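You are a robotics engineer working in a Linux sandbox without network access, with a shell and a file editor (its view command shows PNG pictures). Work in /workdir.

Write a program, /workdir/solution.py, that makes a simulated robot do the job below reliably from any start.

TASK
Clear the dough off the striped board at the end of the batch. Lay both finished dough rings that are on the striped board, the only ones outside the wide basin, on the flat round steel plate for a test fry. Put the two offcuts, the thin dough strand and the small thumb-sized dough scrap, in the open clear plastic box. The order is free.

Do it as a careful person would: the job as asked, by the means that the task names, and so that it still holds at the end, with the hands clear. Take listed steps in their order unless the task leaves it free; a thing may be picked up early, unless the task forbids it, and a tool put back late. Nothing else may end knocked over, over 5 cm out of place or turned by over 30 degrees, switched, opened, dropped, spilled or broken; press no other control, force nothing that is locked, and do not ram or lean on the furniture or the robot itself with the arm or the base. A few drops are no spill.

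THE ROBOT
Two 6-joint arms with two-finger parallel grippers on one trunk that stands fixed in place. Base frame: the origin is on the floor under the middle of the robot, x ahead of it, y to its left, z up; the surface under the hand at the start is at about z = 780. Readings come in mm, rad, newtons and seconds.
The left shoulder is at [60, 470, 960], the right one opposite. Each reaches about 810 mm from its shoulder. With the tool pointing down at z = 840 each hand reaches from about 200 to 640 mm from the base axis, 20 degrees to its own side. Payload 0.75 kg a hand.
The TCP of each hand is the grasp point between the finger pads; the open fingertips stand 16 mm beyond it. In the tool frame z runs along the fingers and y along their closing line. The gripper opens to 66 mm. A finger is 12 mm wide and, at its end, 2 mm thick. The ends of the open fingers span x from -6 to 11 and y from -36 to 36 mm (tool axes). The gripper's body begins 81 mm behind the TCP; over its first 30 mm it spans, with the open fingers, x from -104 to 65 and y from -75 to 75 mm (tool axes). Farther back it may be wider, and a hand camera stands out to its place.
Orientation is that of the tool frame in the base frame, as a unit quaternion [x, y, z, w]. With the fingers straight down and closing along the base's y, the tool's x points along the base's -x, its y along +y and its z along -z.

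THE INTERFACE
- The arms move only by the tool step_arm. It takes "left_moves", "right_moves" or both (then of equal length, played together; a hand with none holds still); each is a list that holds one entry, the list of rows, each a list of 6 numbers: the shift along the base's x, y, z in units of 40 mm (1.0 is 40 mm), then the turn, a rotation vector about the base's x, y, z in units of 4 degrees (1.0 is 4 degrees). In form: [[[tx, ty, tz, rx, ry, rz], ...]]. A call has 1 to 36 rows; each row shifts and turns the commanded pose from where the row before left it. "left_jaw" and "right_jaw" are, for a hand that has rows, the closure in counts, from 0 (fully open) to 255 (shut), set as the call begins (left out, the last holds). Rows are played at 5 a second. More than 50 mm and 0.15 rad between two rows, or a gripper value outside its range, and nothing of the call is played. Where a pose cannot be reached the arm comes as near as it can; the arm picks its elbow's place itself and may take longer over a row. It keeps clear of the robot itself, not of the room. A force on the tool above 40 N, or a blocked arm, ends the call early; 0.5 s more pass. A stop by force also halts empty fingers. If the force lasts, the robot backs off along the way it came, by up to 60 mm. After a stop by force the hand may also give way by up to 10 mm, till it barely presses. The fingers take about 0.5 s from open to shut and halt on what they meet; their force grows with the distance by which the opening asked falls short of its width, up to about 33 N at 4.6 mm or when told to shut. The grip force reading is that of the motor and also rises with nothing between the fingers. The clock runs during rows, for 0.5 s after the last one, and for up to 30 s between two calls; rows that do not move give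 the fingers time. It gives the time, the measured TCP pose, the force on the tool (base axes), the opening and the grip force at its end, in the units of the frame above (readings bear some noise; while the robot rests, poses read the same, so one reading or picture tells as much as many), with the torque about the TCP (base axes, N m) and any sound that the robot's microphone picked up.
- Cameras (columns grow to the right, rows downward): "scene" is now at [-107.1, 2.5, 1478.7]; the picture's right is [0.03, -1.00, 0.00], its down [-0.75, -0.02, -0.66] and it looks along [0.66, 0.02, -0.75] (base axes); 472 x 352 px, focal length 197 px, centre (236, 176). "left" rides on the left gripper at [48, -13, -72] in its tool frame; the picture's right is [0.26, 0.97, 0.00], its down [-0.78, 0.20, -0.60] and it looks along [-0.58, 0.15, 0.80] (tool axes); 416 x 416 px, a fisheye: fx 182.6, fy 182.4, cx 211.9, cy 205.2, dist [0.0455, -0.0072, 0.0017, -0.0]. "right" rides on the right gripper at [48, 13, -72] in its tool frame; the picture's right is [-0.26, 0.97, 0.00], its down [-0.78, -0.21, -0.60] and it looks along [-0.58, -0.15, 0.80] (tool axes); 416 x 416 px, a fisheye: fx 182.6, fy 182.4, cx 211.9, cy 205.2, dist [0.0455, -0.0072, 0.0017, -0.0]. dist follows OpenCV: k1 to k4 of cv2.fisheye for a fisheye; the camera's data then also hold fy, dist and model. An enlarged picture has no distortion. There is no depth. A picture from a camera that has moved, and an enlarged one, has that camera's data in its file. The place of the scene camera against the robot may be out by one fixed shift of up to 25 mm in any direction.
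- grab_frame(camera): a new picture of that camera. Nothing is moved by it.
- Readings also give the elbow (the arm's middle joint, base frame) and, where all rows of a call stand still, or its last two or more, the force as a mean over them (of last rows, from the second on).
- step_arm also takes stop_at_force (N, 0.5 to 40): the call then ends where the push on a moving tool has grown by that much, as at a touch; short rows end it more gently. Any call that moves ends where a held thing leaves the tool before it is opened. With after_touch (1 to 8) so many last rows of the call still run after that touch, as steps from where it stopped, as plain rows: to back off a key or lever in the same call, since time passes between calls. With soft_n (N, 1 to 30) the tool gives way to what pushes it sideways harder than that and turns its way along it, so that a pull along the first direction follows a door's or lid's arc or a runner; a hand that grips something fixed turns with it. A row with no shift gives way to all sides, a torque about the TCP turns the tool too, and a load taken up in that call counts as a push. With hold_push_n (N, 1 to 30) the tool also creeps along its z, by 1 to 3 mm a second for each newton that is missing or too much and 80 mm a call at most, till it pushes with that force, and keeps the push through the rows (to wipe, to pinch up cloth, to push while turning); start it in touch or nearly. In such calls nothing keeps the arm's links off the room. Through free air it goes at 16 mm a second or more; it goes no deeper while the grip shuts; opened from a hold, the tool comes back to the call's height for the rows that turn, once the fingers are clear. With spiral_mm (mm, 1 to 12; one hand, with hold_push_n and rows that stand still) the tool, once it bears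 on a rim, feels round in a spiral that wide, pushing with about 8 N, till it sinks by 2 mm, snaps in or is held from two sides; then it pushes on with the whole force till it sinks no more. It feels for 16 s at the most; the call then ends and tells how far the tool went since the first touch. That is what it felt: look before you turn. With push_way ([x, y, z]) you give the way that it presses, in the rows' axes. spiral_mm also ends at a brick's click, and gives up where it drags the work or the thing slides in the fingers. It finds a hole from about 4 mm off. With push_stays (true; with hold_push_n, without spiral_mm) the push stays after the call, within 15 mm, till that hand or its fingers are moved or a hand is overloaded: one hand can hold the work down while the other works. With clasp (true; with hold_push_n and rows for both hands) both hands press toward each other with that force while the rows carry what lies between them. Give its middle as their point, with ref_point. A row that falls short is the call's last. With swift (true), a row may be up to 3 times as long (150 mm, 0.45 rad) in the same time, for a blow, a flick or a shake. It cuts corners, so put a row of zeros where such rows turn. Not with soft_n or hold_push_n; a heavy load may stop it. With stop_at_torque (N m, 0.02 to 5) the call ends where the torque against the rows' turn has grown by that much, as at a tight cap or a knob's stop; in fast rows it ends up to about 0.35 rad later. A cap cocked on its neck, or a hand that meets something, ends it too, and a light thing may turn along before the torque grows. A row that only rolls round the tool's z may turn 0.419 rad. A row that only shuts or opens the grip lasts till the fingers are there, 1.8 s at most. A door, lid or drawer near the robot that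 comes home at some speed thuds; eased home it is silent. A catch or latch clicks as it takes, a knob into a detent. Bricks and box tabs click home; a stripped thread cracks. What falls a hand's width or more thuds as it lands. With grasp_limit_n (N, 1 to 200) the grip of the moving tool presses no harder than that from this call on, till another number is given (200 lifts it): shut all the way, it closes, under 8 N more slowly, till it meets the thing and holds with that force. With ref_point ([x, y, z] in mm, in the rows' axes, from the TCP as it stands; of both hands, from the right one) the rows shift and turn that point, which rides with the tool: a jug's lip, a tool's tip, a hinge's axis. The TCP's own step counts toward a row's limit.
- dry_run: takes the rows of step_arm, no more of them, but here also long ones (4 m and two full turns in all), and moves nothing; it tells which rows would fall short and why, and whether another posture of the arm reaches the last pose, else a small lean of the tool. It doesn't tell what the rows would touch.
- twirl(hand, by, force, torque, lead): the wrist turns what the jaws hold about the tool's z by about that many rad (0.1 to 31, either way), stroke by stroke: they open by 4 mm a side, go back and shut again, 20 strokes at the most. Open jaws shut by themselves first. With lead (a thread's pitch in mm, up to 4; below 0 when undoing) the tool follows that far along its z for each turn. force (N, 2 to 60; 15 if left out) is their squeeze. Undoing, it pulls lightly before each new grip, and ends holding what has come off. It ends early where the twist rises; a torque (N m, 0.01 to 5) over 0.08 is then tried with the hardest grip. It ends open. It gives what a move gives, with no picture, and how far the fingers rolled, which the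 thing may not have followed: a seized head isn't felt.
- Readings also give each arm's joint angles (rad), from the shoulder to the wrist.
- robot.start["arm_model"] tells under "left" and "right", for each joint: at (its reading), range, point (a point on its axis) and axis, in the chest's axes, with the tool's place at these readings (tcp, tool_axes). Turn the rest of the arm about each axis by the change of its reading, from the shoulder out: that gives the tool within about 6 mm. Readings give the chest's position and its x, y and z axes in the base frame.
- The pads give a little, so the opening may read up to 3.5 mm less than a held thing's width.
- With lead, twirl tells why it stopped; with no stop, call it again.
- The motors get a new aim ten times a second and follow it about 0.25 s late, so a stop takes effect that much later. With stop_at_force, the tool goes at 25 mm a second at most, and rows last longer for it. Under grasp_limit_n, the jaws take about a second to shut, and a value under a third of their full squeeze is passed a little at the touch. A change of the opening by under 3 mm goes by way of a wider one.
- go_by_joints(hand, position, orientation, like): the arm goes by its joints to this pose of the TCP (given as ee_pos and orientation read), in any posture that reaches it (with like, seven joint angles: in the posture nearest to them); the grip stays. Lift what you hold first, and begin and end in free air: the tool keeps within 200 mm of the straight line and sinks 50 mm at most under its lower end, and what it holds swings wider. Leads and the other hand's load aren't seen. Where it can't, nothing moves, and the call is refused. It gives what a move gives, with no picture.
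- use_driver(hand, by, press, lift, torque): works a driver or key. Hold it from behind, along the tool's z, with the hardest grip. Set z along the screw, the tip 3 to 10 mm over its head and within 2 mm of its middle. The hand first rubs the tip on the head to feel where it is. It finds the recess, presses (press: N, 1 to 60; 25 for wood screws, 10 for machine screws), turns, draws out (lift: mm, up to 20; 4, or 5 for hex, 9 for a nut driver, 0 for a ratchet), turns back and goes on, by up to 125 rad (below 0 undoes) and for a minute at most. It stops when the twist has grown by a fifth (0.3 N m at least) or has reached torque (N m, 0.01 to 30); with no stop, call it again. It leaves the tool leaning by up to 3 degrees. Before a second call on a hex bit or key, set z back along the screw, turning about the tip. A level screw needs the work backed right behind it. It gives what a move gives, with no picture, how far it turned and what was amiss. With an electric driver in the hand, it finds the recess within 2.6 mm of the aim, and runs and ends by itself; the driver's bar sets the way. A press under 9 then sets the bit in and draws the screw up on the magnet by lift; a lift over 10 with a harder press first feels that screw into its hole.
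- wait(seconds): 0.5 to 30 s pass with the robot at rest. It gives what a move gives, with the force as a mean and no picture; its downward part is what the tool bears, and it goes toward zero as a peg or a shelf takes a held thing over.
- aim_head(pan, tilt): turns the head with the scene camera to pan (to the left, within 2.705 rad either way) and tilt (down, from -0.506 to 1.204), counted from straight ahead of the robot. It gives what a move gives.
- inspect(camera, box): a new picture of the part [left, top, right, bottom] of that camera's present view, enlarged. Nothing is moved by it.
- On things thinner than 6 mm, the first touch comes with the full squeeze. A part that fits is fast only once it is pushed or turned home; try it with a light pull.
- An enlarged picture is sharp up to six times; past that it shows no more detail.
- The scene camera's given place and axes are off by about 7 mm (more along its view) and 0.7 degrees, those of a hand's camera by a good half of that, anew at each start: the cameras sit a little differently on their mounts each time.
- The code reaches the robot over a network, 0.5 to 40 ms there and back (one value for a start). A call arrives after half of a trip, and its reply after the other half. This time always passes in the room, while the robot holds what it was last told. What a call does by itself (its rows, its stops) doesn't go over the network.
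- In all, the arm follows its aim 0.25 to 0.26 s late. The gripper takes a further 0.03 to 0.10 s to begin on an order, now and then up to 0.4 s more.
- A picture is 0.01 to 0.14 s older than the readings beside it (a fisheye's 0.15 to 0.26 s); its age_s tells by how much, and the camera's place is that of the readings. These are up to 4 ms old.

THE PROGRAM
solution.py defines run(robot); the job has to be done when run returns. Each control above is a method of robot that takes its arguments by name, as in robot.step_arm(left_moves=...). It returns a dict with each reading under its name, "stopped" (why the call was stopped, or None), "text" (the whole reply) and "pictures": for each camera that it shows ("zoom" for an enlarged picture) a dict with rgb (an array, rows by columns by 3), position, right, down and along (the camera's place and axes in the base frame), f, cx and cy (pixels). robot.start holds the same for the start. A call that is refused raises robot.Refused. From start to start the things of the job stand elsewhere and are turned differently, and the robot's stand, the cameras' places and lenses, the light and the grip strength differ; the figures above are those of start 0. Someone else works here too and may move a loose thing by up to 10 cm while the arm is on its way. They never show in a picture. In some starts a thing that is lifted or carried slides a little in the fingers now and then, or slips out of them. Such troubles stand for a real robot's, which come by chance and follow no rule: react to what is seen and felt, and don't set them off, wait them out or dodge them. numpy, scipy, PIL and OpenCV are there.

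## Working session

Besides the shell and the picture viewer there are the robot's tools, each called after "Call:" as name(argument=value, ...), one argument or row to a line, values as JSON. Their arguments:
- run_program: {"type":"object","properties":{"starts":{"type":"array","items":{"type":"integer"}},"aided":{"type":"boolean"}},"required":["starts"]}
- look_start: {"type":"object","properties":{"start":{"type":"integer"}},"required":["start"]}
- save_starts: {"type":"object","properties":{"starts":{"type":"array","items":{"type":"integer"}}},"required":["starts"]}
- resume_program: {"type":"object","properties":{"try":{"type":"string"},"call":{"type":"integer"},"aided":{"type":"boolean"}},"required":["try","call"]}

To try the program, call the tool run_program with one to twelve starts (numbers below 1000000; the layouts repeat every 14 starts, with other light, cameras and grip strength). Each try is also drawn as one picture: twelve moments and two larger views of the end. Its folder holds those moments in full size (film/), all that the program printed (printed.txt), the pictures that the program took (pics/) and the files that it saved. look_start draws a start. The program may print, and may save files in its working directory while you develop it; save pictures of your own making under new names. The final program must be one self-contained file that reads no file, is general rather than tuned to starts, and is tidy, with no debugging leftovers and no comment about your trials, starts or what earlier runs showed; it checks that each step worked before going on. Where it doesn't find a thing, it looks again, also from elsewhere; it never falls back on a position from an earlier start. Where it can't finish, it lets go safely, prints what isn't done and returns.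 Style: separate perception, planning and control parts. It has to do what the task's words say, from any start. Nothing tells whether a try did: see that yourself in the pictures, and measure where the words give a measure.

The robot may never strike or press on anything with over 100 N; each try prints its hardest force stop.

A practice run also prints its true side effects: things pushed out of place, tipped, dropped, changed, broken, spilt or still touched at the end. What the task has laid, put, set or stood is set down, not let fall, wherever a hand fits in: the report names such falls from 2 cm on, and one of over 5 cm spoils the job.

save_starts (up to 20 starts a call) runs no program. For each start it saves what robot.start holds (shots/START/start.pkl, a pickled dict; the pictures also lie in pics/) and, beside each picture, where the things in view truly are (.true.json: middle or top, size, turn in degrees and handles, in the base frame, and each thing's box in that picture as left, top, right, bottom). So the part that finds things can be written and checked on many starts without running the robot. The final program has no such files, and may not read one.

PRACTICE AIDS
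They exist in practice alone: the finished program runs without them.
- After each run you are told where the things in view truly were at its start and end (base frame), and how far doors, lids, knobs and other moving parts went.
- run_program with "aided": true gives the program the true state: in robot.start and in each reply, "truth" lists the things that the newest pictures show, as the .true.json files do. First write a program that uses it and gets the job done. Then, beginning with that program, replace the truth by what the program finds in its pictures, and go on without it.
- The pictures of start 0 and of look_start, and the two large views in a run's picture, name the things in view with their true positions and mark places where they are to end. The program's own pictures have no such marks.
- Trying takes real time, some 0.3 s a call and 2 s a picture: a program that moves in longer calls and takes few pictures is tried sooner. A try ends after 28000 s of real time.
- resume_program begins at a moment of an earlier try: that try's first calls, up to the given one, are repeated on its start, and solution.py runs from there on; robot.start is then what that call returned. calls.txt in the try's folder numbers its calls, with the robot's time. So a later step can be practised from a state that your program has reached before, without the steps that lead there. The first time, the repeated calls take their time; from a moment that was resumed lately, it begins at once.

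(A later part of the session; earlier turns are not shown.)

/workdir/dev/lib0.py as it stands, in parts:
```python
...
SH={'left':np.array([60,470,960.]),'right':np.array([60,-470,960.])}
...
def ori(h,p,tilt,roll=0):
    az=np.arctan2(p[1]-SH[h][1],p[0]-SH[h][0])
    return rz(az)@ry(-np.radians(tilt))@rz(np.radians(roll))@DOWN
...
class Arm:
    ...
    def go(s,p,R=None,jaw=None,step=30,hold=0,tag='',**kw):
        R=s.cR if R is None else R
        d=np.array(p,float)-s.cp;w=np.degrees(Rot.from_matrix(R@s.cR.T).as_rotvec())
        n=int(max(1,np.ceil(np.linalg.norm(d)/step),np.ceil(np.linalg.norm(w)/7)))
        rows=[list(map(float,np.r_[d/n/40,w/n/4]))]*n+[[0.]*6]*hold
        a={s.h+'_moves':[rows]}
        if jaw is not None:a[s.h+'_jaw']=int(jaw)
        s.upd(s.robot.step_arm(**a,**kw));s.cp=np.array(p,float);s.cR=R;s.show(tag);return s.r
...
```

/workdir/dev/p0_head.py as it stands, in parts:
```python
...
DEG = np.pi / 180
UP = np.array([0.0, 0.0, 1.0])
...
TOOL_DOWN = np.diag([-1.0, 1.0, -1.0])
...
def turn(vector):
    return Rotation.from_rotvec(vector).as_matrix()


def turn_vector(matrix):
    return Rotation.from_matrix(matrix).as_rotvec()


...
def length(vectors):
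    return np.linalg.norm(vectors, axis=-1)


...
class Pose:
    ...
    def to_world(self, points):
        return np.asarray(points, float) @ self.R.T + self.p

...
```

```bash
cd /workdir && cat dev/lib0.py tmp/ld.py tmp/mont.py tmp/v.py; sed -n '/^def run/,$p' runs/007_start11/solution.py; grep -n "^def \|^class " runs/007_start11/solution.py | tail -20
```

```text
import numpy as np, pickle, os
from scipy.spatial.transform import Rotation as Rot
np.set_printoptions(precision=2,suppress=True,linewidth=200)
SH={'left':np.array([60,470,960.]),'right':np.array([60,-470,960.])}
DOWN=np.diag([-1.,1,-1])
def rz(a): return Rot.from_rotvec([0,0,a]).as_matrix()
def ry(a): return Rot.from_rotvec([0,a,0]).as_matrix()
def ori(h,p,tilt,roll=0):
    az=np.arctan2(p[1]-SH[h][1],p[0]-SH[h][0])
    return rz(az)@ry(-np.radians(tilt))@rz(np.radians(roll))@DOWN
LOG=[]
class Arm:
    def __init__(s,robot,h):
        s.robot=robot;s.h=h;s.upd(robot.start);s.cp=s.p.copy();s.cR=s.R.copy()
    def upd(s,r):
        s.r=r;s.p=np.array(r[s.h+'_ee_pos']);s.R=Rot.from_quat(r[s.h+'_orientation']).as_matrix();s.F=np.array(r[s.h+'_wrist_force'])
    def show(s,tag=''):
        r=s.r
        print(tag,s.h[0],'t',r['time_s'],'cmd',s.cp,'err',s.p-s.cp,'rot',np.degrees(Rot.from_matrix(s.R@s.cR.T).as_rotvec()),'F',s.F,r.get(s.h+'_mean force',''),'w',r[s.h+'_width'],r[s.h+'_finger_force'],r['stopped'] or '',[ (k,r[k]) for k in r if 'sound' in k or 'hear' in k] or '',file=open("log.txt","a"))
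    def go(s,p,R=None,jaw=None,step=30,hold=0,tag='',**kw):
        R=s.cR if R is None else R
        d=np.array(p,float)-s.cp;w=np.degrees(Rot.from_matrix(R@s.cR.T).as_rotvec())
        n=int(max(1,np.ceil(np.linalg.norm(d)/step),np.ceil(np.linalg.norm(w)/7)))
        rows=[list(map(float,np.r_[d/n/40,w/n/4]))]*n+[[0.]*6]*hold
        a={s.h+'_moves':[rows]}
        if jaw is not None:a[s.h+'_jaw']=int(jaw)
        s.upd(s.robot.step_arm(**a,**kw));s.cp=np.array(p,float);s.cR=R;s.show(tag);return s.r
    def pic(s,tag,box=None,cam=None):
        cam=cam or s.h
        r=s.robot.inspect(camera=cam,box=box) if box else s.robot.grab_frame(camera=cam)
        p=list(r['pictures'].values())[0]
        LOG.append(dict(tag=tag,h=s.h,cam=cam,pic=p,p=s.p,R=s.R,w=s.r[s.h+'_width'],q=s.r[s.h+'_joint angles'],truth=r.get('truth')))
        pickle.dump(LOG,open('log.pkl','wb'))
        return r
def zoom_box(p,P,half):
    d=np.array(P)-p['position'];u=p['cx']+p['f']*d@p['right']/(d@p['along']);v=p['cy']+p['f']*d@p['down']/(d@p['along'])
    return [int(u-half),int(v-half*.746),int(u+half),int(v+half*.746)]
def things(r,name): return [t for t in r['truth'] if t['name']==name and 'centre' in t]
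import sys,glob,pickle,json,time;sys.path[:0]=['dev','tmp']
exec(''.join(open(f).read() for f in sorted(glob.glob('dev/p[0-9]_*.py'))))
np.set_printoptions(precision=1,suppress=True,linewidth=200)
from mont import montage
def truth(s,name): return [t for t in json.load(open(f'shots/{s%14}/pics/000_scene.true.json'))['things'] if t['name']==name and 'centre' in t][0]
import cv2,numpy as np,sys,os
def montage(files,out,cols=3,w=None):
    ims=[]
    for f in files:
        im=cv2.imread(f) if isinstance(f,str) else f
        if w: im=cv2.resize(im,(w,int(im.shape[0]*w/im.shape[1])),interpolation=cv2.INTER_CUBIC if w>im.shape[1] else cv2.INTER_AREA)
        if isinstance(f,str): cv2.putText(im,os.path.basename(f)[:-4],(4,14),0,.5,(0,0,255),1)
        ims.append(im)
    H=max(i.shape[0] for i in ims);W=max(i.shape[1] for i in ims)
    rows=(len(ims)+cols-1)//cols
    M=np.zeros((rows*H,cols*W,3),np.uint8)
    for k,i in enumerate(ims): M[k//cols*H:k//cols*H+i.shape[0],k%cols*W:k%cols*W+i.shape[1]]=i
    cv2.imwrite(out,M)
if __name__=='__main__':
    montage(sys.argv[3:],'/workdir/tmp/o.jpg',int(sys.argv[1]),int(sys.argv[2]))
import pickle,cv2,sys
sys.path.insert(0,'tmp')
from mont import montage
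ims=[]
for e in pickle.load(open(f'runs/{sys.argv[1]}/log.pkl','rb')):
    if e['tag'] in sys.argv[3:]:
        im=e['pic']['rgb'][...,::-1].copy();cv2.putText(im,e['tag'],(4,14),0,.5,(0,0,255),1);ims.append(im)
montage(ims,'tmp/o.jpg',int(sys.argv[2]),300)
def run(robot):
    robot.aim_head(pan=0.0,tilt=0.9)
    L=H(robot,'left');Rr=H(robot,'right');park={}
    for a,sg in((L,1),(Rr,-1)):
        P=np.array([290,sg*320,1100.]);park[a.h]=(P,ori(a.h,P,0));a.go(*park[a.h],hold=2,jaw=100)
        p=Picture(a.pic('ztips',[140,105,290,255])['pictures']['zoom']);a.m=locate_camera_on_hand(p.seen_from(a.rd().inverse()@p.pose),a.r[a.h+'_width'])
    sd=L.pic('scene',cam='scene')['pictures']['scene'];sc=Picture(sd)
    b=find_board(sc,[450,0],[400,700]);z=Picture(L.pic('board',zoom_box(sd,at_height(b.frame.p,796),sd['f']*.25),'scene')['pictures']['zoom'],sc.cloth)
    pose=align_with_board(z,b,np.array([15,15,15,.05*DEG,.05*DEG,4*DEG]))
    c=z.pose@pose.inverse();b=Board(Pose.flat((c@b.frame).to_world([0,0,796]),(c@b.frame).yaw));dz=pose.p[2]-z.pose.p[2]
    z.pose=z.pose.moved(dz*UP);sc.pose=z.pose;b.stripes=read_stripes(z,b)
    T=Table(b,find_plate(sc,[400,0],[380,700]),fit_box(sc,find_box(sc,[400,0],[380,700])))
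    for n,pc in enumerate(sorted([q for q in find_dough(z,T) if q.support=='board'],key=lambda q:q.kind)):
        a=L if pc.kind=='ring' else Rr
        az=angle_of(pc.centre-SH[a.h]);yaw=az if pc.kind=='ring' else -15*DEG if pc.kind=='strand' else 90*DEG
        lean=[t for t in np.arange(0,50)*DEG if length(hand_pose(pc.centre,yaw,t).to_world([0,0,-216])-SH[a.h])<582][0]
        w={'ring':38,'strand':24,'scrap':50}[pc.kind];log('=====',pc.kind,lean/DEG)
        tr=lambda r:log('   truth',[(t['centre'],t['top_z'],t['corners']) for t in things(r,'dough '+pc.kind) if length(np.array(t['centre'])-a.tip().p)<80])
        zb=lambda:zoom_box(sd,a.tip().p,30)
        c=pc.centre;a.to(hand_pose(at_height(c,920),yaw,lean),jaw=jaw(w));a.to(hand_pose(at_height(c,860),yaw,lean),hold=1)
        for hh in(30,14):
            p=a.look(b,'h');q=min(find_dough(p,T),key=lambda q:length(q.centre-c));c=q.centre
            if pc.kind=='strand': c=q.points[length(q.points-pc.centre)<8].mean(0)
            log('   seen',q.kind,c-pc.centre)
            a.servo(hand_pose(at_height(c,796+hh+(10 if pc.kind=='scrap' else 0)),yaw,lean),hold=1)
        for k in range(20):
            z0=a.p[2];a.go(a.cp-[0,0,3],hold=1,tag='down')
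            if z0-a.p[2]<1 and a.tip().p[2]<805: break
        a.look(b,'touch');log('   want',c)
        a.go(a.cp,jaw=255,hold=8,grasp_limit_n=[3,12,5,4][n],tag='close');tr(a.pic('closed',[140,105,290,255]))
        a.go(a.cp+[0,0,80],step=10,hold=2,tag='lift');tr(a.pic('lifted',[140,105,290,255]));tr(a.pic('lifted',zb(),'scene'))
        if a is L: g=T.plate.p+[20,-30+20*n,0];yaw=angle_of(g-SH[a.h])
        else: g=T.box.to_world([35*(pc.kind=='scrap'),0,0]);yaw=az+wrap(T.box.yaw+(45 if pc.kind=='strand' else 90)*DEG-az,np.pi)
        a.go(a.cp+[0,0,40]);a.to(hand_pose(at_height(g,915),yaw,0),step=20,tag='carry');a.to(hand_pose(at_height(g,860),yaw,0),hold=1);a.pic('above');a.servo(hand_pose(at_height(g,805),yaw,0),step=10)
        for k in range(20):
            z0=a.p[2];a.go(a.cp-[0,0,4],hold=1,tag='down')
            if z0-a.p[2]<1.5: break
        log('   tip',a.tip().p);tr(a.pic('set',zb(),'scene'))
        a.go(a.cp,jaw=jaw(a.r[a.h+'_width']+12),hold=4,tag='open');a.go(a.cp+[0,0,120],step=15,hold=1);tr(a.pic('left'))
        a.go(*park[a.h])
438:def find_plate(picture, centre, half):
448:def box_evidence(seen):
454:def find_box(picture, centre, half):
466:def fit_box(picture, rough):
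490:class Table:
507:class Piece:
521:def dough_mask(seen):
531:def find_dough(picture, table):
548:def kind_of(shape):
564:def rz(a): return Rot.from_rotvec([0,0,a]).as_matrix()
565:def ry(a): return Rot.from_rotvec([0,a,0]).as_matrix()
566:def ori(h,p,tilt,roll=0):
570:class Arm:
593:def zoom_box(p,P,half):
596:def things(r,name): return [t for t in r['truth'] if t['name']==name and 'centre' in t]
597:def hand_pose(p,yaw,lean): return Pose(np.array(p,float),turn(yaw*UP)@turn([0,-lean,0])@TOOL_DOWN)
599:def log(*a): print(*a,file=open('log.txt','a'))
600:class H(Arm):
617:def jaw(w): return int(np.clip(255*(1-w/66),0,255))
618:def run(robot):
```

```bash
cd /workdir && sed -n 597,617p runs/007_start11/solution.py; cut -c1-210 runs/007_start11/log.txt | head -75
```

```text
def hand_pose(p,yaw,lean): return Pose(np.array(p,float),turn(yaw*UP)@turn([0,-lean,0])@TOOL_DOWN)
TIP=Pose(TIP_IN_TOOL,np.eye(3))
def log(*a): print(*a,file=open('log.txt','a'))
class H(Arm):
    shift=np.zeros(3);rot=np.zeros(3)
    def rd(s): return Pose(s.p,s.R)@TIP
    def tip(s): return s.rd().moved(s.shift,s.rot)
    def to(s,pose,**k):
        t=pose.moved(-s.shift,-s.rot)@TIP.inverse();return s.go(t.p,t.R,**k)
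    def servo(s,pose,**k):
        t=s.tip();c=(Pose(s.cp,s.cR)@TIP).moved(pose.p-t.p,turn_vector(pose.R@t.R.T))@TIP.inverse();return s.go(c.p,c.R,**k)
    def look(s,board,tag):
        p=Picture(s.pic(tag)['pictures'][s.h]).seen_from(s.m)
        for sg in(-1,1):
            for bd in finger_bodies(sg,s.r[s.h+'_width']): p.hide(bd)
        p.pose=s.tip()@s.m;pose=align_with_board(p,board,np.array([15,15,10,4*DEG,4*DEG,4*DEG]))
        if pose is not None:
            p.pose=pose;t=pose@s.m.inverse();s.shift=t.p-s.rd().p;s.rot=turn_vector(t.R@s.rd().R.T)
        log('   look',tag,pose is not None,s.tip().p,'shift',s.shift,s.rot/DEG,'level %.1f'%(s.tip().R[2,1]/DEG))
        return p
def jaw(w): return int(np.clip(255*(1-w/66),0,255))
 l t 3.2 cmd [ 290.  320. 1100.] err [ 3.6 -3.2 -0.6] rot [-0.41  0.24  0.34] F [10.5 -6.1  4.3] [10.13, -5.68, 5.52] w 40.0 0.1  
 r t 6.3 cmd [ 290. -320. 1100.] err [4.3 5.  2.7] rot [ 0.5   0.74 -0.01] F [8.2 7.8 5.1] [9.59, 7.44, 5.26] w 40.0 0.0  
===== ring 25.0
 l t 11.3 cmd [555.65  26.27 935.56] err [-3.65 -0.37 -5.86] rot [-0.12  0.72  0.24] F [-22.5  20.4  -5.5]  w 37.9 0.1  
 l t 12.5 cmd [555.65  26.27 875.56] err [ -5.05   0.03 -13.66] rot [ 0.15  1.22 -0.12] F [ 12.4 -12.2   2.8]  w 37.9 0.1  
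   look h True [554.44  43.49 846.47] shift [ 0.82 20.16  0.21] [-1.76  2.4   1.25] level -3.6
   seen ring [ 1.03 -0.56  0.  ]
 l t 14.1 cmd [560.32   5.13 854.92] err [-4.42  3.87 -8.32] rot [-0.01  0.77 -0.11] F [-9.5  9.3  2.7]  w 37.9 0.1  
   look h True [560.04  27.35 829.51] shift [ 0.09 21.   -1.64] [-1.53  2.49  1.12] level 0.3
   seen ring [ 1.2  -0.21  0.  ]
 l t 15.2 cmd [560.57   0.84 835.44] err [-3.27  5.26 -5.84] rot [ 0.04  0.67 -0.26] F [-23.1  21.8   1.5]  w 37.9 0.2  
down l t 16.1 cmd [560.57   0.84 832.44] err [-2.37  3.96 -5.74] rot [ 0.    0.56 -0.25] F [-23.5  22.4   2.4]  w 37.9 0.0  
down l t 17.1 cmd [560.57   0.84 829.44] err [-2.27  3.96 -3.54] rot [ 0.04  0.67 -0.26] F [-10.3  11.4   4. ]  w 37.9 0.0  
down l t 18.0 cmd [560.57   0.84 826.44] err [-1.77  3.16 -2.04] rot [-0.14  0.5  -0.27] F [-4.1  3.8  5. ]  w 37.9 0.2  
down l t 19.0 cmd [560.57   0.84 823.44] err [-1.77  2.96 -1.94] rot [-0.19  0.37 -0.3 ] F [ 4.4 -2.9  5.2]  w 37.9 0.0  
down l t 19.9 cmd [560.57   0.84 820.44] err [-1.37  2.46  0.26] rot [-0.38  0.21 -0.32] F [ 4.6 -3.9  5.3]  w 37.9 0.1  
   look touch True [564.18  21.56 803.63] shift [ 0.87 21.02 -1.65] [-1.76  2.2   1.22] level 0.1
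   want [560.2   23.06 798.  ]
close l t 24.7 cmd [560.57   0.84 820.44] err [-1.47  2.56 -4.24] rot [-0.5   0.5  -0.38] F [ 17.  -14.8   4.7] [3.68, -3.31, 4.36] w 0.1 5.7  
   truth [([559.0, 9.0, 798.0], 803.0, [[570.0, -6.0, 802.0], [551.0, 23.0, 797.0], [545.0, 18.0, 800.0], [562.0, -6.0, 800.0]])]
lift l t 26.9 cmd [560.57   0.84 900.44] err [ -1.07   2.36 -19.64] rot [-0.09  0.86  0.06] F [-9.6 10.4  1. ]  w 0.1 5.2  
   truth [([558.0, 9.0, 862.0], 866.0, [[570.0, -7.0, 864.0], [549.0, 22.0, 863.0], [544.0, 17.0, 864.0], [562.0, -7.0, 862.0]])]
   truth [([558.0, 9.0, 862.0], 866.0, [[570.0, -7.0, 864.0], [549.0, 22.0, 863.0], [544.0, 17.0, 864.0], [562.0, -7.0, 862.0]])]
 l t 27.8 cmd [560.57   0.84 940.44] err [ -2.57   3.76 -56.44] rot [0.17 1.14 0.01] F [-5.7  6.  -1.6]  w 0.0 5.6  
carry l t 30.3 cmd [414.45 130.5  932.65] err [ -3.15   3.   -55.15] rot [ 0.53  1.08 -0.05] F [ 13.1 -12.3  -3.7]  w 0.1 5.1  
 l t 31.4 cmd [414.45 130.5  877.65] err [ -2.55   1.6  -37.05] rot [-0.8  -0.11 -0.35] F [ 2.2 -2.7  5.8]  w 0.1 5.5  
 l t 32.4 cmd [417.01 128.9  859.7 ] err [ -5.71   5.3  -39.4 ] rot [-0.26  0.69 -0.36] F [-10.9  11.    1.9]  w 0.1 5.4  
down l t 33.4 cmd [417.01 128.9  855.7 ] err [ -5.01   4.7  -38.8 ] rot [-0.45  0.52 -0.26] F [-6.   8.4  4.5]  w 0.1 5.5  
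down l t 34.3 cmd [417.01 128.9  851.7 ] err [ -4.21   3.7  -37.5 ] rot [-0.64  0.35 -0.27] F [-1.5  2.3  4.5]  w 0.0 5.3  
down l t 35.3 cmd [417.01 128.9  847.7 ] err [ -4.01   3.2  -38.1 ] rot [-0.64  0.35 -0.27] F [-0.1  1.9  4.7]  w 0.0 4.6  
down l t 36.2 cmd [417.01 128.9  843.7 ] err [ -3.61   2.5  -36.6 ] rot [-0.83  0.18 -0.23] F [ 3.9 -2.3  6.1]  w 0.1 5.6  
down l t 37.2 cmd [417.01 128.9  839.7 ] err [ -3.51   2.7  -36.4 ] rot [-0.68  0.24 -0.27] F [0.  1.4 6.1]  w 0.1 5.2  
down l t 38.1 cmd [417.01 128.9  835.7 ] err [ -3.11   2.1  -34.4 ] rot [-0.87  0.07 -0.28] F [-0.7  0.1  7.9]  w 0.1 5.4  
down l t 39.1 cmd [417.01 128.9  831.7 ] err [ -2.01   1.1  -31.5 ] rot [-1.1  -0.21 -0.25] F [-0.5  1.9 11.8]  w 0.1 5.3  
   tip [414.68 153.13 782.53]
   truth [([407.0, 138.0, 788.0], 795.0, [[416.0, 123.0, 784.0], [404.0, 151.0, 792.0], [394.0, 146.0, 792.0], [410.0, 122.0, 789.0]])]
open l t 40.9 cmd [417.01 128.9  831.7 ] err [ -0.41   1.7  -31.5 ] rot [-1.14 -0.32 -0.29] F [ 0.   1.1 11.4] [0.23, 0.83, 11.68] w 12.0 0.0  
 l t 43.2 cmd [417.01 128.9  951.7 ] err [ -5.71   6.6  -59.6 ] rot [0.99 1.67 0.04] F [-0.1 -0.1 -8.9]  w 12.0 0.0  
   truth []
 l t 45.9 cmd [ 290.  320. 1100.] err [  1.3  -1.7 -40.6] rot [-0.2   0.54 -0.24] F [ 9.5 -7.1  3.4]  w 12.0 0.1  
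===== ring 9.0
 l t 49.3 cmd [477.95   2.31 937.83] err [ -2.25   5.39 -43.73] rot [-0.5   0.5   0.07] F [-14.3  16.4  -1.3]  w 37.9 0.0  
 l t 50.5 cmd [477.95   2.31 877.83] err [ -4.45   7.49 -60.93] rot [ 0.81  1.67 -0.36] F [ 21.3 -23.4  -1.3]  w 37.9 0.1  
   look h True [472.14  30.96 802.43] shift [-1.54 20.47  1.71] [-1.76  2.62  0.44] level -1.0
   seen ring [ 0.3  -0.51  0.  ]
 l t 51.7 cmd [485.    -5.16 901.37] err [ -1.9    5.16 -44.97] rot [-0.36  0.83 -0.31] F [ 7.5 -7.2  3.2]  w 37.9 0.1  
   look h True [482.76  20.84 842.43] shift [-1.33 20.68  2.19] [-1.47  2.73  0.87] level -0.0
   seen ring [ 0.45 -0.36  0.  ]
 l t 53.1 cmd [482.35  -2.77 868.95] err [ -2.55   5.27 -51.45] rot [-0.27  0.88  0.17] F [ 11.  -12.5   3.1]  w 37.9 0.0  
down l t 54.1 cmd [482.35  -2.77 865.95] err [ -3.25   5.97 -52.15] rot [-0.15  0.82  0.03] F [ 19.2 -20.8   4.9]  w 37.9 0.1  
down l t 55.0 cmd [482.35  -2.77 862.95] err [ -2.95   4.97 -48.85] rot [-0.35  0.66  0.02] F [ 13.8 -15.1   5.4]  w 37.9 0.1  
   look touch True [478.62  23.51 798.51] shift [-1.63 20.93  0.57] [-1.64  2.7   0.65] level 0.0
   want [479.92  23.44 798.  ]
close l t 59.8 cmd [482.35  -2.77 862.95] err [ -3.15   3.67 -45.05] rot [-0.35  0.66  0.02] F [-16.5  19.7   1.3] [-9.22, 10.85, 2.01] w 0.0 30.1  
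   truth [([479.0, 8.0, 800.0], 806.0, [[492.0, -4.0, 801.0], [468.0, 25.0, 799.0], [466.0, 17.0, 799.0], [490.0, -6.0, 803.0]])]
lift l t 62.3 cmd [482.35  -2.77 942.95] err [ -4.55   5.07 -55.55] rot [-0.57  0.51  0.26] F [-8.6 11.   1. ]  w 0.0 28.9  
   truth [([478.0, 10.0, 869.0], 876.0, [[491.0, -2.0, 870.0], [471.0, 28.0, 861.0], [467.0, 25.0, 868.0], [489.0, -5.0, 871.0]])]
   truth [([478.0, 10.0, 869.0], 876.0, [[491.0, -2.0, 870.0], [472.0, 27.0, 861.0], [468.0, 25.0, 868.0], [489.0, -5.0, 872.0]])]
 l t 63.2 cmd [482.35  -2.77 982.95] err [ -5.05   5.87 -93.55] rot [-0.37  0.67  0.27] F [-7.1  9.1  0.5]  w 0.0 30.0  
carry l t 65.5 cmd [416.88 150.7  930.45] err [-10.78   6.8  -99.05] rot [ 0.7   1.38 -0.62] F [ 13.7 -13.5  -4. ]  w 0.0 29.9  
 l t 66.7 cmd [416.88 150.7  875.45] err [ -4.18   1.4  -75.05] rot [-1.28 -0.69 -0.84] F [ 0.9 -0.3 13.7]  w 0.0 30.7  
 l t 67.9 cmd [421.08 149.3  895.48] err [ -8.38   5.1  -86.68] rot [-0.68  0.18 -0.91] F [-11.3  11.    0.6]  w 0.0 29.7  
down l t 68.8 cmd [421.08 149.3  891.48] err [ -8.48   4.9  -84.68] rot [-0.64  0.28 -0.91] F [-9.4  7.3  3.7]  w 0.0 29.7  
down l t 69.8 cmd [421.08 149.3  887.48] err [ -7.98   4.3  -83.68] rot [-0.68  0.17 -0.76] F [-6.   5.7  4.5]  w 0.0 29.1  
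down l t 70.8 cmd [421.08 149.3  883.48] err [ -7.48   3.9  -82.38] rot [-0.72  0.07 -0.77] F [-8.2  8.1  6.9]  w 0.0 29.1  
down l t 71.7 cmd [421.08 149.3  879.48] err [ -6.78   2.9  -78.78] rot [-1.05 -0.18 -0.78] F [-3.7  3.8  8.1]  w 0.0 29.9  
   tip [411.38 175.29 785.28]
   truth [([399.0, 145.0, 787.0], 793.0, [[407.0, 122.0, 785.0], [398.0, 165.0, 785.0], [387.0, 162.0, 786.0], [400.0, 120.0, 788.0]]), ([409.0, 159.0, 786.0], 795.0, [[423.0, 145.0, 790.0], [395.0, 177.0, 791.
open l t 73.5 cmd [421.08 149.3  879.48] err [ -5.98   3.3  -79.18] rot [-1.06 -0.2  -0.06] F [-7.1  5.2  8.1] [-5.99, 5.27, 8.34] w 12.0 0.0  
 l t 75.9 cmd [421.08 149.3  999.48] err [  -8.38    5.7  -103.98] rot [0.76 1.82 0.14] F [-0.5 -0.3 -7.7]  w 12.0 0.0  
   truth []
 l t 78.1 cmd [ 290.  320. 1100.] err [ -1.7   0.4 -87. ] rot [-0.23  0.43 -0.13] F [ 8.6 -6.9  3.1]  w 12.0 0.1  
===== scrap 0.0
 r t 80.6 cmd [ 495.47 -203.1   936.  ] err [-3.67 -2.    1.3 ] rot [ 0.08  1.86 -0.32] F [-16.7 -10.1  -4.7]  w 50.0 0.1  
 r t 81.8 cmd [ 495.47 -203.1   876.  ] err [-2.77 -1.4   6.5 ] rot [ 0.32  1.62 -0.16] F [3.1 3.3 6. ]  w 50.0 0.1  
```

View /workdir/start0/pics/000_scene.png

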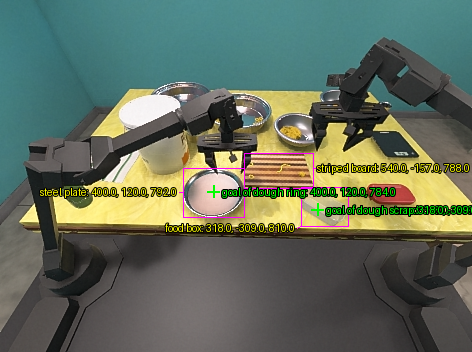

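```bash
cd /workdir && cat > tmp/exp.py <<'EOF'
def hand_pose(p,yaw,lean): return Pose(np.array(p,float),turn(yaw*UP)@turn([0,-lean,0])@TOOL_DOWN)
def log(*a): print(*a,file=open('log.txt','a'))
def run(robot):
    rng=np.random.default_rng(1);D=[]
    L=Arm(robot,'left');Rr=Arm(robot,'right');park={}
    for a,sg in((L,1),(Rr,-1)):
        P=np.array([290,sg*320,1100.]);park[a.h]=(P,ori(a.h,P,0));a.go(*park[a.h],hold=2,jaw=100)
    for a,sg in((L,1),(Rr,-1)):
        P=np.array([400,0,950.]);tilt=10;roll=0
        for k in range(45):
            while True:
                s=rng.choice([8,25,80]);Q=P+rng.normal(size=3)*s*[1,1,.5];t=np.clip(tilt+rng.normal()*s/10,0,30);r=np.clip(roll+rng.normal()*s/5,-90,90)
                R=ori(a.h,Q,t,r)
                if 280<Q[0]<560 and -330<Q[1]<200 and 915<Q[2]<980 and length(Q-200*R[:,2]-SH[a.h])<590: break
            P,tilt,roll=Q,t,r
            a.go(P,R,step=15,hold=0)
            D.append(dict(h=a.h,cp=a.cp,cR=a.cR,p=a.p,R=a.R,q=a.r[a.h+'_joint angles'],F=a.F,t=a.r['time_s']))
        if a is L:
            P=np.array([480,0,930.]);a.go(P,ori(a.h,P,22));
            log(robot.dry_run(left_moves=[[[0,0,.5,0,0,0]]*6]))
            log(a.go(P+[0,0,120],step=20)['text']);a.go(P);a.go(P-[50,-50,0]);a.go(P-[50,-50,20])
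        a.go(*park[a.h])
    pickle.dump((robot.start['arm_model'],D),open('d.pkl','wb'))
EOF
cat dev/p0_head.py dev/lib0.py tmp/exp.py > solution.py; python -c "
import pickle;s=pickle.load(open('shots/0/start.pkl','rb'));print(s['arm_model']['left'])"
```

```text
{'at': [1.08071, 0.47002, 0.0, 0.92171, 0.00262, 1.7661, 1.07844], 'range': [[-3.05433, 3.05433], [-1.81514, 1.22173], [0.0, 0.0], [0.03491, 3.10669], [-3.05433, 3.05433], [-1.8326, 2.19911], [-3.05433, 3.05433]], 'point': [[60.0, 470.0, -48.0], [60.0, 470.0, 0.0], [60.0, 470.0, 0.0], [148.9, 303.3, 240.5], [241.6, 129.7, 276.2], [287.9, 42.9, 294.0], [286.9, 44.2, 189.2]], 'axis': [[0.0, 0.0, -1.0], [0.8823, 0.4707, 0.0], [0.0, 0.0, 0.0], [0.8823, 0.4707, 0.0], [-0.4632, 0.8681, -0.1782], [0.8825, 0.4703, -0.0025], [0.0098, -0.0131, 0.9999]], 'slides': [False, False, False, False, False, False, False], 'tcp': [286.0, 45.5, 94.3], 'tool_axes': [[-1.0, 0.0018, 0.0091], [0.0019, 0.9999, 0.013], [-0.009, 0.0131, -0.9999]]}
```

Call:
run_program(
  starts=[1,2,5],
  aided=true,
)

```text
start 1: the program ran to its end; ended at 123 s after 100 calls; force stops 0; side effects: none; picture: runs/008_start1/film.png
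truly, at the start (base frame, mm): dough ring middle [510.0, 60.0, 798.0]; steel plate top [350.0, 220.0, 784.0], turned -90.0 degrees; dough ring middle [430.0, 60.0, 798.0]; dough strand middle [491.0, -90.0, 798.0]; food box middle [279.0, -181.0, 810.0], turned -13.0 degrees; dough scrap middle [448.0, -171.0, 804.0]; steel plate middle [350.0, 220.0, 792.0], turned -90.0 degrees; striped board middle [490.0, -57.0, 788.0], turned -90.0 degrees; pail lid middle [550.0, 470.0, 1048.0], turned -90.0 degrees; white pail middle [550.0, 470.0, 916.0], turned -90.0 degrees; lid middle [350.0, -520.0, 798.0], turned -90.0 degrees; pail handle middle [486.0, 552.0, 982.0], turned to -0.0 degrees (shut 0.0, open 200.0)
truly, at the end (base frame, mm): dough ring middle [510.0, 60.0, 798.0]; steel plate top [350.0, 220.0, 784.0], turned -90.0 degrees; food box middle [279.0, -181.0, 810.0], turned -13.0 degrees; dough scrap middle [448.0, -171.0, 804.0]; pail lid middle [550.0, 470.0, 1048.0], turned -90.0 degrees; steel plate middle [350.0, 220.0, 792.0], turned -90.0 degrees; pail handle middle [486.0, 552.0, 982.0], turned to -0.0 degrees (shut 0.0, open 200.0); white pail middle [550.0, 470.0, 916.0], turned -90.0 degrees; lid middle [350.0, -520.0, 798.0], turned -90.0 degrees; bottle cap middle [290.0, 750.0, 1028.0], turned -90.0 degrees; striped board middle [490.0, -57.0, 788.0], turned -90.0 degrees
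truly, parts that move: pail handle turns from 0 (shut) to 200 (open) degrees: -0 at the start, -0 to -0 on the way, -0 at the end

start 2: the program ran to its end; ended at 125 s after 100 calls; force stops 0; side effects: none; picture: runs/008_start2/film.png
truly, at the start (base frame, mm): steel plate top [400.0, 120.0, 784.0], turned -90.0 degrees; dough ring middle [480.0, -40.0, 798.0]; dough strand middle [541.0, -190.0, 798.0]; food box middle [327.0, -130.0, 810.0], turned -96.0 degrees; dough scrap middle [498.0, -271.0, 804.0]; striped board middle [540.0, -157.0, 788.0], turned -90.0 degrees; steel plate middle [400.0, 120.0, 792.0], turned -90.0 degrees; pail lid middle [601.0, 369.0, 1048.0], turned -90.0 degrees
truly, at the end (base frame, mm): steel plate top [400.0, 120.0, 784.0], turned -90.0 degrees; dough ring middle [480.0, -40.0, 798.0]; dough strand middle [541.0, -190.0, 798.0]; food box middle [327.0, -130.0, 810.0], turned -96.0 degrees; dough scrap middle [498.0, -271.0, 804.0]; pail handle middle [536.0, 452.0, 982.0], turned to -0.0 degrees (shut 0.0, open 200.0); pail lid middle [601.0, 369.0, 1048.0], turned -90.0 degrees; white pail middle [601.0, 369.0, 916.0], turned -90.0 degrees; steel plate middle [400.0, 120.0, 792.0], turned -90.0 degrees; green water bottle middle [340.0, 650.0, 907.0], turned -90.0 degrees; striped board middle [540.0, -157.0, 788.0], turned -90.0 degrees; lid middle [400.0, -620.0, 798.0], turned -90.0 degrees
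truly, parts that move: pail handle turns from 0 (shut) to 200 (open) degrees: -0 at the start, -0 to -0 on the way, -0 at the end

start 5: the program ran to its end; ended at 129 s after 100 calls; force stops 0; side effects: none; picture: runs/008_start5/film.png
truly, at the start (base frame, mm): steel plate top [400.0, 220.0, 784.0], turned -90.0 degrees; dough strand middle [541.0, -90.0, 798.0]; food box middle [362.0, -204.0, 810.0], turned -89.0 degrees; dough scrap middle [498.0, -171.0, 804.0]; steel plate middle [400.0, 220.0, 792.0], turned -90.0 degrees; striped board middle [540.0, -57.0, 788.0], turned -90.0 degrees; pail lid middle [600.0, 470.0, 1048.0], turned -90.0 degrees; white pail middle [600.0, 470.0, 916.0], turned -90.0 degrees; pail handle middle [536.0, 552.0, 982.0], turned to -0.0 degrees (shut 0.0, open 200.0)
truly, at the end (base frame, mm): steel plate top [400.0, 220.0, 784.0], turned -90.0 degrees; dough strand middle [541.0, -90.0, 798.0]; food box middle [362.0, -204.0, 810.0], turned -89.0 degrees; dough scrap middle [498.0, -171.0, 804.0]; steel plate middle [400.0, 220.0, 792.0], turned -90.0 degrees; pail lid middle [600.0, 470.0, 1048.0], turned -90.0 degrees; pail handle middle [536.0, 552.0, 982.0], turned to -0.0 degrees (shut 0.0, open 200.0); lid middle [400.0, -520.0, 798.0], turned -90.0 degrees; white pail middle [600.0, 470.0, 916.0], turned -90.0 degrees
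truly, parts that move: pail handle turns from 0 (shut) to 200 (open) degrees: -0 at the start, -0 to -0 on the way, -0 at the end
```

```bash
cd /workdir && sed -n 48,75p runs/008_start1/log.txt | cut -c1-900
cat > tmp/a.py <<'EOF'
exec(open('tmp/ld.py').read())
np.set_printoptions(precision=2)
def fk(m,q):
    T=Pose(np.array([0,0,960.]),np.eye(3));pts=[];axs=[]
    for j in range(7):
        a=np.array(m['axis'][j]);p=np.array(m['point'][j]);pts.append(T.to_world(p));axs.append(T.R@a)
        R=turn(a*(q[j]-m['at'][j]));T=T@Pose(p-R@p,R)
    tool=T@Pose(np.array(m['tcp']),np.array(m['tool_axes']).T)
    J=np.c_[np.cross(axs,tool.p-np.array(pts)),axs].T
    return tool,J
for s in (1,2,5):
    M,D=pickle.load(open(f'runs/008_start{s}/d.pkl','rb'))
    for h in('left','right'):
        prev=None;rows=[]
        for d in D:
            if d['h']!=h: continue
            q=np.array(d['q']);tool,J=fk(M[h],q)
            lag=np.linalg.lstsq(J,np.r_[d['cp']-d['p'],turn_vector(d['cR']@d['R'].T)],rcond=1e-9)[0]
            if prev is not None: rows.append(np.r_[(q-prev)/DEG,lag/DEG,length(tool.p-d['p']),length(turn_vector(tool.R@d['R'].T))/DEG])
            prev=q
        rows=np.array(rows)
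        print(s,h,'fk err',rows[:,14].max(),rows[:,15].max())
        for j in (0,1,3,4,5,6):
            up=rows[rows[:,j]>1,7+j];dn=rows[rows[:,j]<-1,7+j];st=rows[abs(rows[:,j])<=1,7+j]
            f=lambda v:'%5.2f±%.2f(%d)'%(v.mean(),v.std(),len(v)) if len(v) else '-'
            print('   j',j,'+',f(up),'  -',f(dn),'  still',f(st))
        if s==1 and h=='left': print(rows[:,[1,8,3,10]][np.argsort(rows[:,1])].T)
EOF
python tmp/a.py
```

```text
 l t 58.0 cmd [480.   0. 930.] err [-4.1  1.7 -2. ] rot [-0.18  1.06 -0.66] F [-21.5  23.   -3.8]  w 39.9 0.2  
{'stopped': None, 'text': 'left hand would fall short: row 5, 6 (row 5: the arm is stretched; short by 8.0 mm and 0.0 rad; no clear posture reaches the last pose from here; it does with the tool turned by [-0.052, -0.506, 0.157] rad about the base axes)', 'left hand would fall short': 'row 5, 6 (row 5: the arm is stretched; short by 8.0 mm and 0.0 rad; no clear posture reaches the last pose from here; it does with the tool turned by [-0.052, -0.506, 0.157] rad about the base axes)', 'truth': [{'name': 'dough ring', 'centre': [510.0, 60.0, 798.0], 'corners': [[520.0, 65.0, 796.0], [503.0, 69.0, 796.0], [500.0, 55.0, 796.0], [517.0, 51.0, 796.0]], 'top_z': 800.0}, {'name': 'steel plate', 'top': [350.0, 220.0, 784.0], 'size': [166.0, 166.0], 'yaw': -90.0}, {'name': 'dough ring', 'centre': [430.0, 60.0, 798.0], 'corners': [[438.0, 53.0, 796.0], [437.0, 70.0, 796.0], [419.0, 63.0, 796.0], [42
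 l t 59.5 cmd [ 480.    0. 1050.] err [ -3.4   0.7 -33.5] rot [-0.28  1.11 -0.68] F [-8.7  9.9 -2.1]  w 39.9 0.0  
time_s: 59.5
left_ee_pos: [476.6, 0.7, 1016.5]
left_orientation: [0.405, 0.895, -0.085, 0.166]
left_wrist_force: [-8.7, 9.9, -2.1]
left_wrist_torque: [-0.24, -0.09, -0.06]
left_width: 39.9
left_finger_force: 0.0
left_joint angles: [0.838, 0.932, 0.0, 0.26, 0.023, 1.578, -0.009]
left_elbow: [245.1, 265.1, 1091.0]
left hand out of reach, approached as far as the arm can: row 5 (row 5: the arm is stretched; short by 11.0 mm and 0.0 rad)
right_ee_pos: [290.6, -318.6, 1102.2]
right_orientation: [-0.282, 0.959, 0.007, -0.005]
right_wrist_force: [1.7, 0.8, 0.5]
right_wrist_torque: [0.03, -0.01, 0.01]
right_width: 39.9
right_finger_force: 0.1
right_joint angles: [0.569, -0.264, 0.0, 1.712, 0.016, 1.698, -0.003]
right_elbow: [43.0, -481.0, 1265.1]
left joints allow a turn about the tool's z of: [2.967, -2.967]
chest position: [-0.0, -0.1, 960.1]
chest axes: [[1.0, 0.0, 0.0], [0.0, 1.0, 0.0], [0.0, 0.0, 1.0]]
head pan, tilt: [0.251, 1.126]
 l t 60.8 cmd [480.   0. 930.] err [ -4.4   3.3 -49.1] rot [ 0.74  2.1  -0.29] F [ 18.6 -21.    0.1]  w 39.9 0.2  
 l t 61.9 cmd [430.  50. 930.] err [ -2.4   4.6 -47.8] rot [ 0.97  2.12 -0.15] F [ 15.6 -15.5  -2. ]  w 39.9 0.0  
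 l t 62.6 cmd [430.  50. 910.] err [ -2.3   4.5 -34. ] rot [0.05 1.28 0.02] F [ 8.8 -8.7  2.9]  w 39.9 0.1  
1 left fk err 1.0229452558951255 0.1951483251218632
   j 0 +  0.56±0.09(10)   -  0.29±0.08(7)   still  0.40±0.18(27)
   j 1 +  0.45±0.39(16)   - -2.14±0.30(12)   still -0.62±1.09(16)
   j 3 +  0.87±0.58(16)   - -0.79±0.77(22)   still  0.66±0.45(6)
   j 4 + -   - -   still -1.44±0.21(44)
   j 5 + -0.54±0.76(17)   - -1.34±0.77(17)   still -1.01±1.02(10)
   j 6 +  1.07±0.18(10)   -  0.67±0.39(16)   still  0.96±0.33(18)
[[-22.4  -18.33  -7.91  -7.73  -7.45  -7.39  -6.02  -3.9   -3.32  -2.06  -1.72  -1.66  -0.29  -0.06   0.     0.     0.     0.11   0.17   0.17   0.23   0.23   0.23   0.29   0.4    0.52   0.97   0.97
    1.26   1.66   1.72   1.72   2.23   2.41   2.64   3.67   3.84   3.84   4.3    4.47   6.07   6.88   8.19  16.79]
 [ -1.64  -2.37  -2.45  -2.34  -1.67  -2.04  -2.12  -1.99  -1.85  -2.62  -2.43  -2.18  -2.62  -0.59  -0.81  -2.02  -2.05  -1.67   0.78   0.34  -0.99  -1.77  -0.3    0.74  -0.25   0.11   0.9    0.22
    0.07  -0.     0.61   1.31   0.62   0.79   0.43   0.45  -0.12   0.17  -0.06   0.24   0.97   0.78   0.61   0.36]
 [ 29.97  36.9   15.24  13.98  17.19  16.62  14.15  11.     8.31   8.14   2.92   2.29   7.28  -2.98  -3.09   0.8    0.8    3.27  -2.69   0.29   0.92   2.52   0.97  -5.9    1.32  -0.69  -2.06  -4.18
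   -2.12  -9.63  -4.7   -2.41  -3.32  -5.61  -7.85 -15.81  -8.02  -3.38  -8.02  -6.82 -13.01 -10.26 -14.21 -27.9 ]
 [  0.42   1.45   1.17   1.41  -0.03   0.19   0.71   0.1    0.04   1.59   1.23   0.97   1.51   0.13   0.29   1.34   0.99   0.48  -1.31   0.39   0.81   0.98   0.47  -1.42   1.74  -0.06  -1.74  -0.42
   -0.08   0.03  -1.19  -2.61  -0.98  -1.    -0.59  -0.88   0.19  -0.21   0.25  -0.58  -1.99  -1.56  -1.13  -0.58]]
1 right fk err 1.0083028299543138 0.17741064248518656
   j 0 +  0.81±0.26(12)   -  0.41±0.25(17)   still  0.47±0.25(15)
   j 1 +  0.35±0.29(11)   - -1.75±0.41(11)   still -0.80±0.90(22)
   j 3 +  0.73±0.80(16)   - -0.03±0.85(16)   still  0.45±1.02(12)
   j 4 + -   - -1.93±0.00(1)   still -1.47±0.66(43)
   j 5 + -0.72±1.17(14)   - -1.28±1.17(17)   still -1.04±1.22(13)
   j 6 +  1.92±0.91(16)   -  1.44±0.82(15)   still  1.37±0.87(13)
2 left fk err 0.9379260048945481 0.19453436958747417
   j 0 +  0.55±0.08(11)   -  0.25±0.11(7)   still  0.39±0.16(26)
   j 1 +  0.50±0.44(18)   - -2.03±0.29(12)   still -0.61±1.06(14)
   j 3 +  0.64±0.53(17)   - -0.99±0.74(22)   still  0.34±0.89(5)
   j 4 + -   - -   still -1.45±0.19(44)
   j 5 + -0.41±0.73(18)   - -1.44±0.70(17)   still -1.22±0.74(9)
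   j 6 +  1.17±0.27(10)   -  0.65±0.35(17)   still  0.97±0.34(17)
2 right fk err 1.0880627716018747 0.23757945935927824
   j 0 +  0.73±0.28(13)   -  0.34±0.33(15)   still  0.38±0.28(16)
   j 1 +  0.48±0.33(11)   - -1.85±0.40(12)   still -0.71±0.87(21)
   j 3 +  0.92±0.69(16)   - -0.20±0.89(15)   still  0.48±1.01(13)
   j 4 + -1.89±0.00(1)   - -1.04±0.00(1)   still -1.39±0.92(42)
   j 5 + -0.52±1.14(14)   - -1.09±1.03(17)   still -0.83±1.00(13)
   j 6 +  1.91±1.07(17)   -  1.34±0.92(15)   still  1.30±1.03(12)
5 left fk err 1.1004023109802 0.2007173714750599
   j 0 +  0.45±0.14(10)   -  0.19±0.13(7)   still  0.33±0.22(27)
   j 1 +  0.30±0.33(17)   - -2.37±0.24(12)   still -0.81±1.06(15)
   j 3 +  1.00±0.63(17)   - -0.56±0.71(22)   still  0.87±0.86(5)
   j 4 + -   - -   still -1.25±0.25(44)
   j 5 + -0.19±0.77(17)   - -1.41±0.76(16)   still -1.08±0.74(11)
   j 6 +  1.19±0.26(11)   -  0.64±0.34(15)   still  0.79±0.32(18)
5 right fk err 1.1868191606996694 0.18385887861828556
   j 0 +  0.90±0.30(13)   -  0.44±0.35(14)   still  0.45±0.31(17)
   j 1 +  0.55±0.28(12)   - -1.78±0.45(12)   still -0.71±0.83(20)
   j 3 +  1.00±0.67(17)   -  0.22±0.80(16)   still  0.72±0.92(11)
   j 4 + -2.25±0.00(1)   - -   still -1.50±0.80(43)
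   j 5 + -0.89±1.16(16)   - -1.56±1.13(16)   still -1.35±1.11(12)
   j 6 +  1.97±1.00(18)   -  1.57±1.04(15)   still  1.34±1.03(11)
```

```bash
cd /workdir && cat > tmp/b.py <<'EOF'
exec(open('tmp/a.py').read().split('for s in')[0])
for s in (1,2,5):
    M,D=pickle.load(open(f'runs/008_start{s}/d.pkl','rb'))
    for h in('left','right'):
        E=[d for d in D if d['h']==h]
        Js=[fk(M[h],np.array(d['q']))[1][:,[0,1,3,4,5,6]] for d in E];Q=np.array([d['q'] for d in E])[:,[0,1,3,4,5,6]]
        def res(x):
            half,sag,c,r=x[:6]*DEG,x[6:12]*DEG,x[12:15],x[15:18]*DEG
            st=np.zeros(6);prev=None;out=[]
            for d,J,q in zip(E,Js,Q):
                tw=np.r_[d['cp']+c-d['p'],turn_vector(d['cR']@turn(r)@d['R'].T)];qc=q+np.linalg.solve(J,tw)
                if prev is not None: st=np.clip(st+qc-prev,-half,half);out.append((tw-J@(st+sag))*[1,1,1,200,200,200])
                prev=qc
            return np.array(out[2:])
        f=least_squares(lambda x:np.r_[res(x).ravel(),x[6:]*.3],np.r_[.2,1.2,.6,.4,.4,.3,np.zeros(12)],loss='soft_l1')
        print(s,h[0],'half',f.x[:6],'sag',f.x[6:12],'c',f.x[12:],'rms',res(f.x).std(0))
EOF
python tmp/b.py
```

```text
1 l half [0.16 1.21 0.53 0.02 0.16 0.22] sag [ 0.08 -1.41 -0.24  0.13 -0.31 -0.4 ] c [-1.88 -0.25  6.23  1.18 -0.76  0.34] rms [0.77 0.67 1.1  0.57 0.44 0.47]
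1 r half [0.19 1.15 0.51 0.07 0.36 0.19] sag [ 0.14 -2.68  0.37 -0.21  0.45  1.45] c [-2.62 -2.48 14.32 -0.77 -0.73  1.07] rms [0.66 0.74 1.81 0.79 0.82 0.54]
2 l half [0.15 1.18 0.57 0.02 0.27 0.25] sag [ 0.08 -1.55 -0.36 -0.03 -0.05 -0.18] c [-2.16  1.05  7.77  1.11 -0.59  0.18] rms [0.84 0.73 1.25 0.59 0.43 0.45]
2 r half [0.2  1.19 0.6  0.05 0.3  0.17] sag [ 0.23 -2.92  0.53 -0.24  0.46  1.96] c [-3.31 -2.   15.73 -0.55 -1.04  1.46] rms [0.75 0.82 1.49 0.82 0.87 0.41]
5 l half [0.18 1.25 0.63 0.18 0.41 0.25] sag [ 0.11 -2.13  0.13 -0.01  0.09 -0.05] c [-2.87  0.87 10.56  0.93 -0.75  0.16] rms [0.84 0.71 1.04 0.54 0.45 0.55]
5 r half [0.21 1.19 0.46 0.09 0.27 0.26] sag [ 0.26 -3.11  0.47 -0.34  0.69  0.44] c [-3.48 -2.76 18.57 -0.64 -0.93 -0.13] rms [0.92 0.83 1.6  0.84 0.88 0.55]
```

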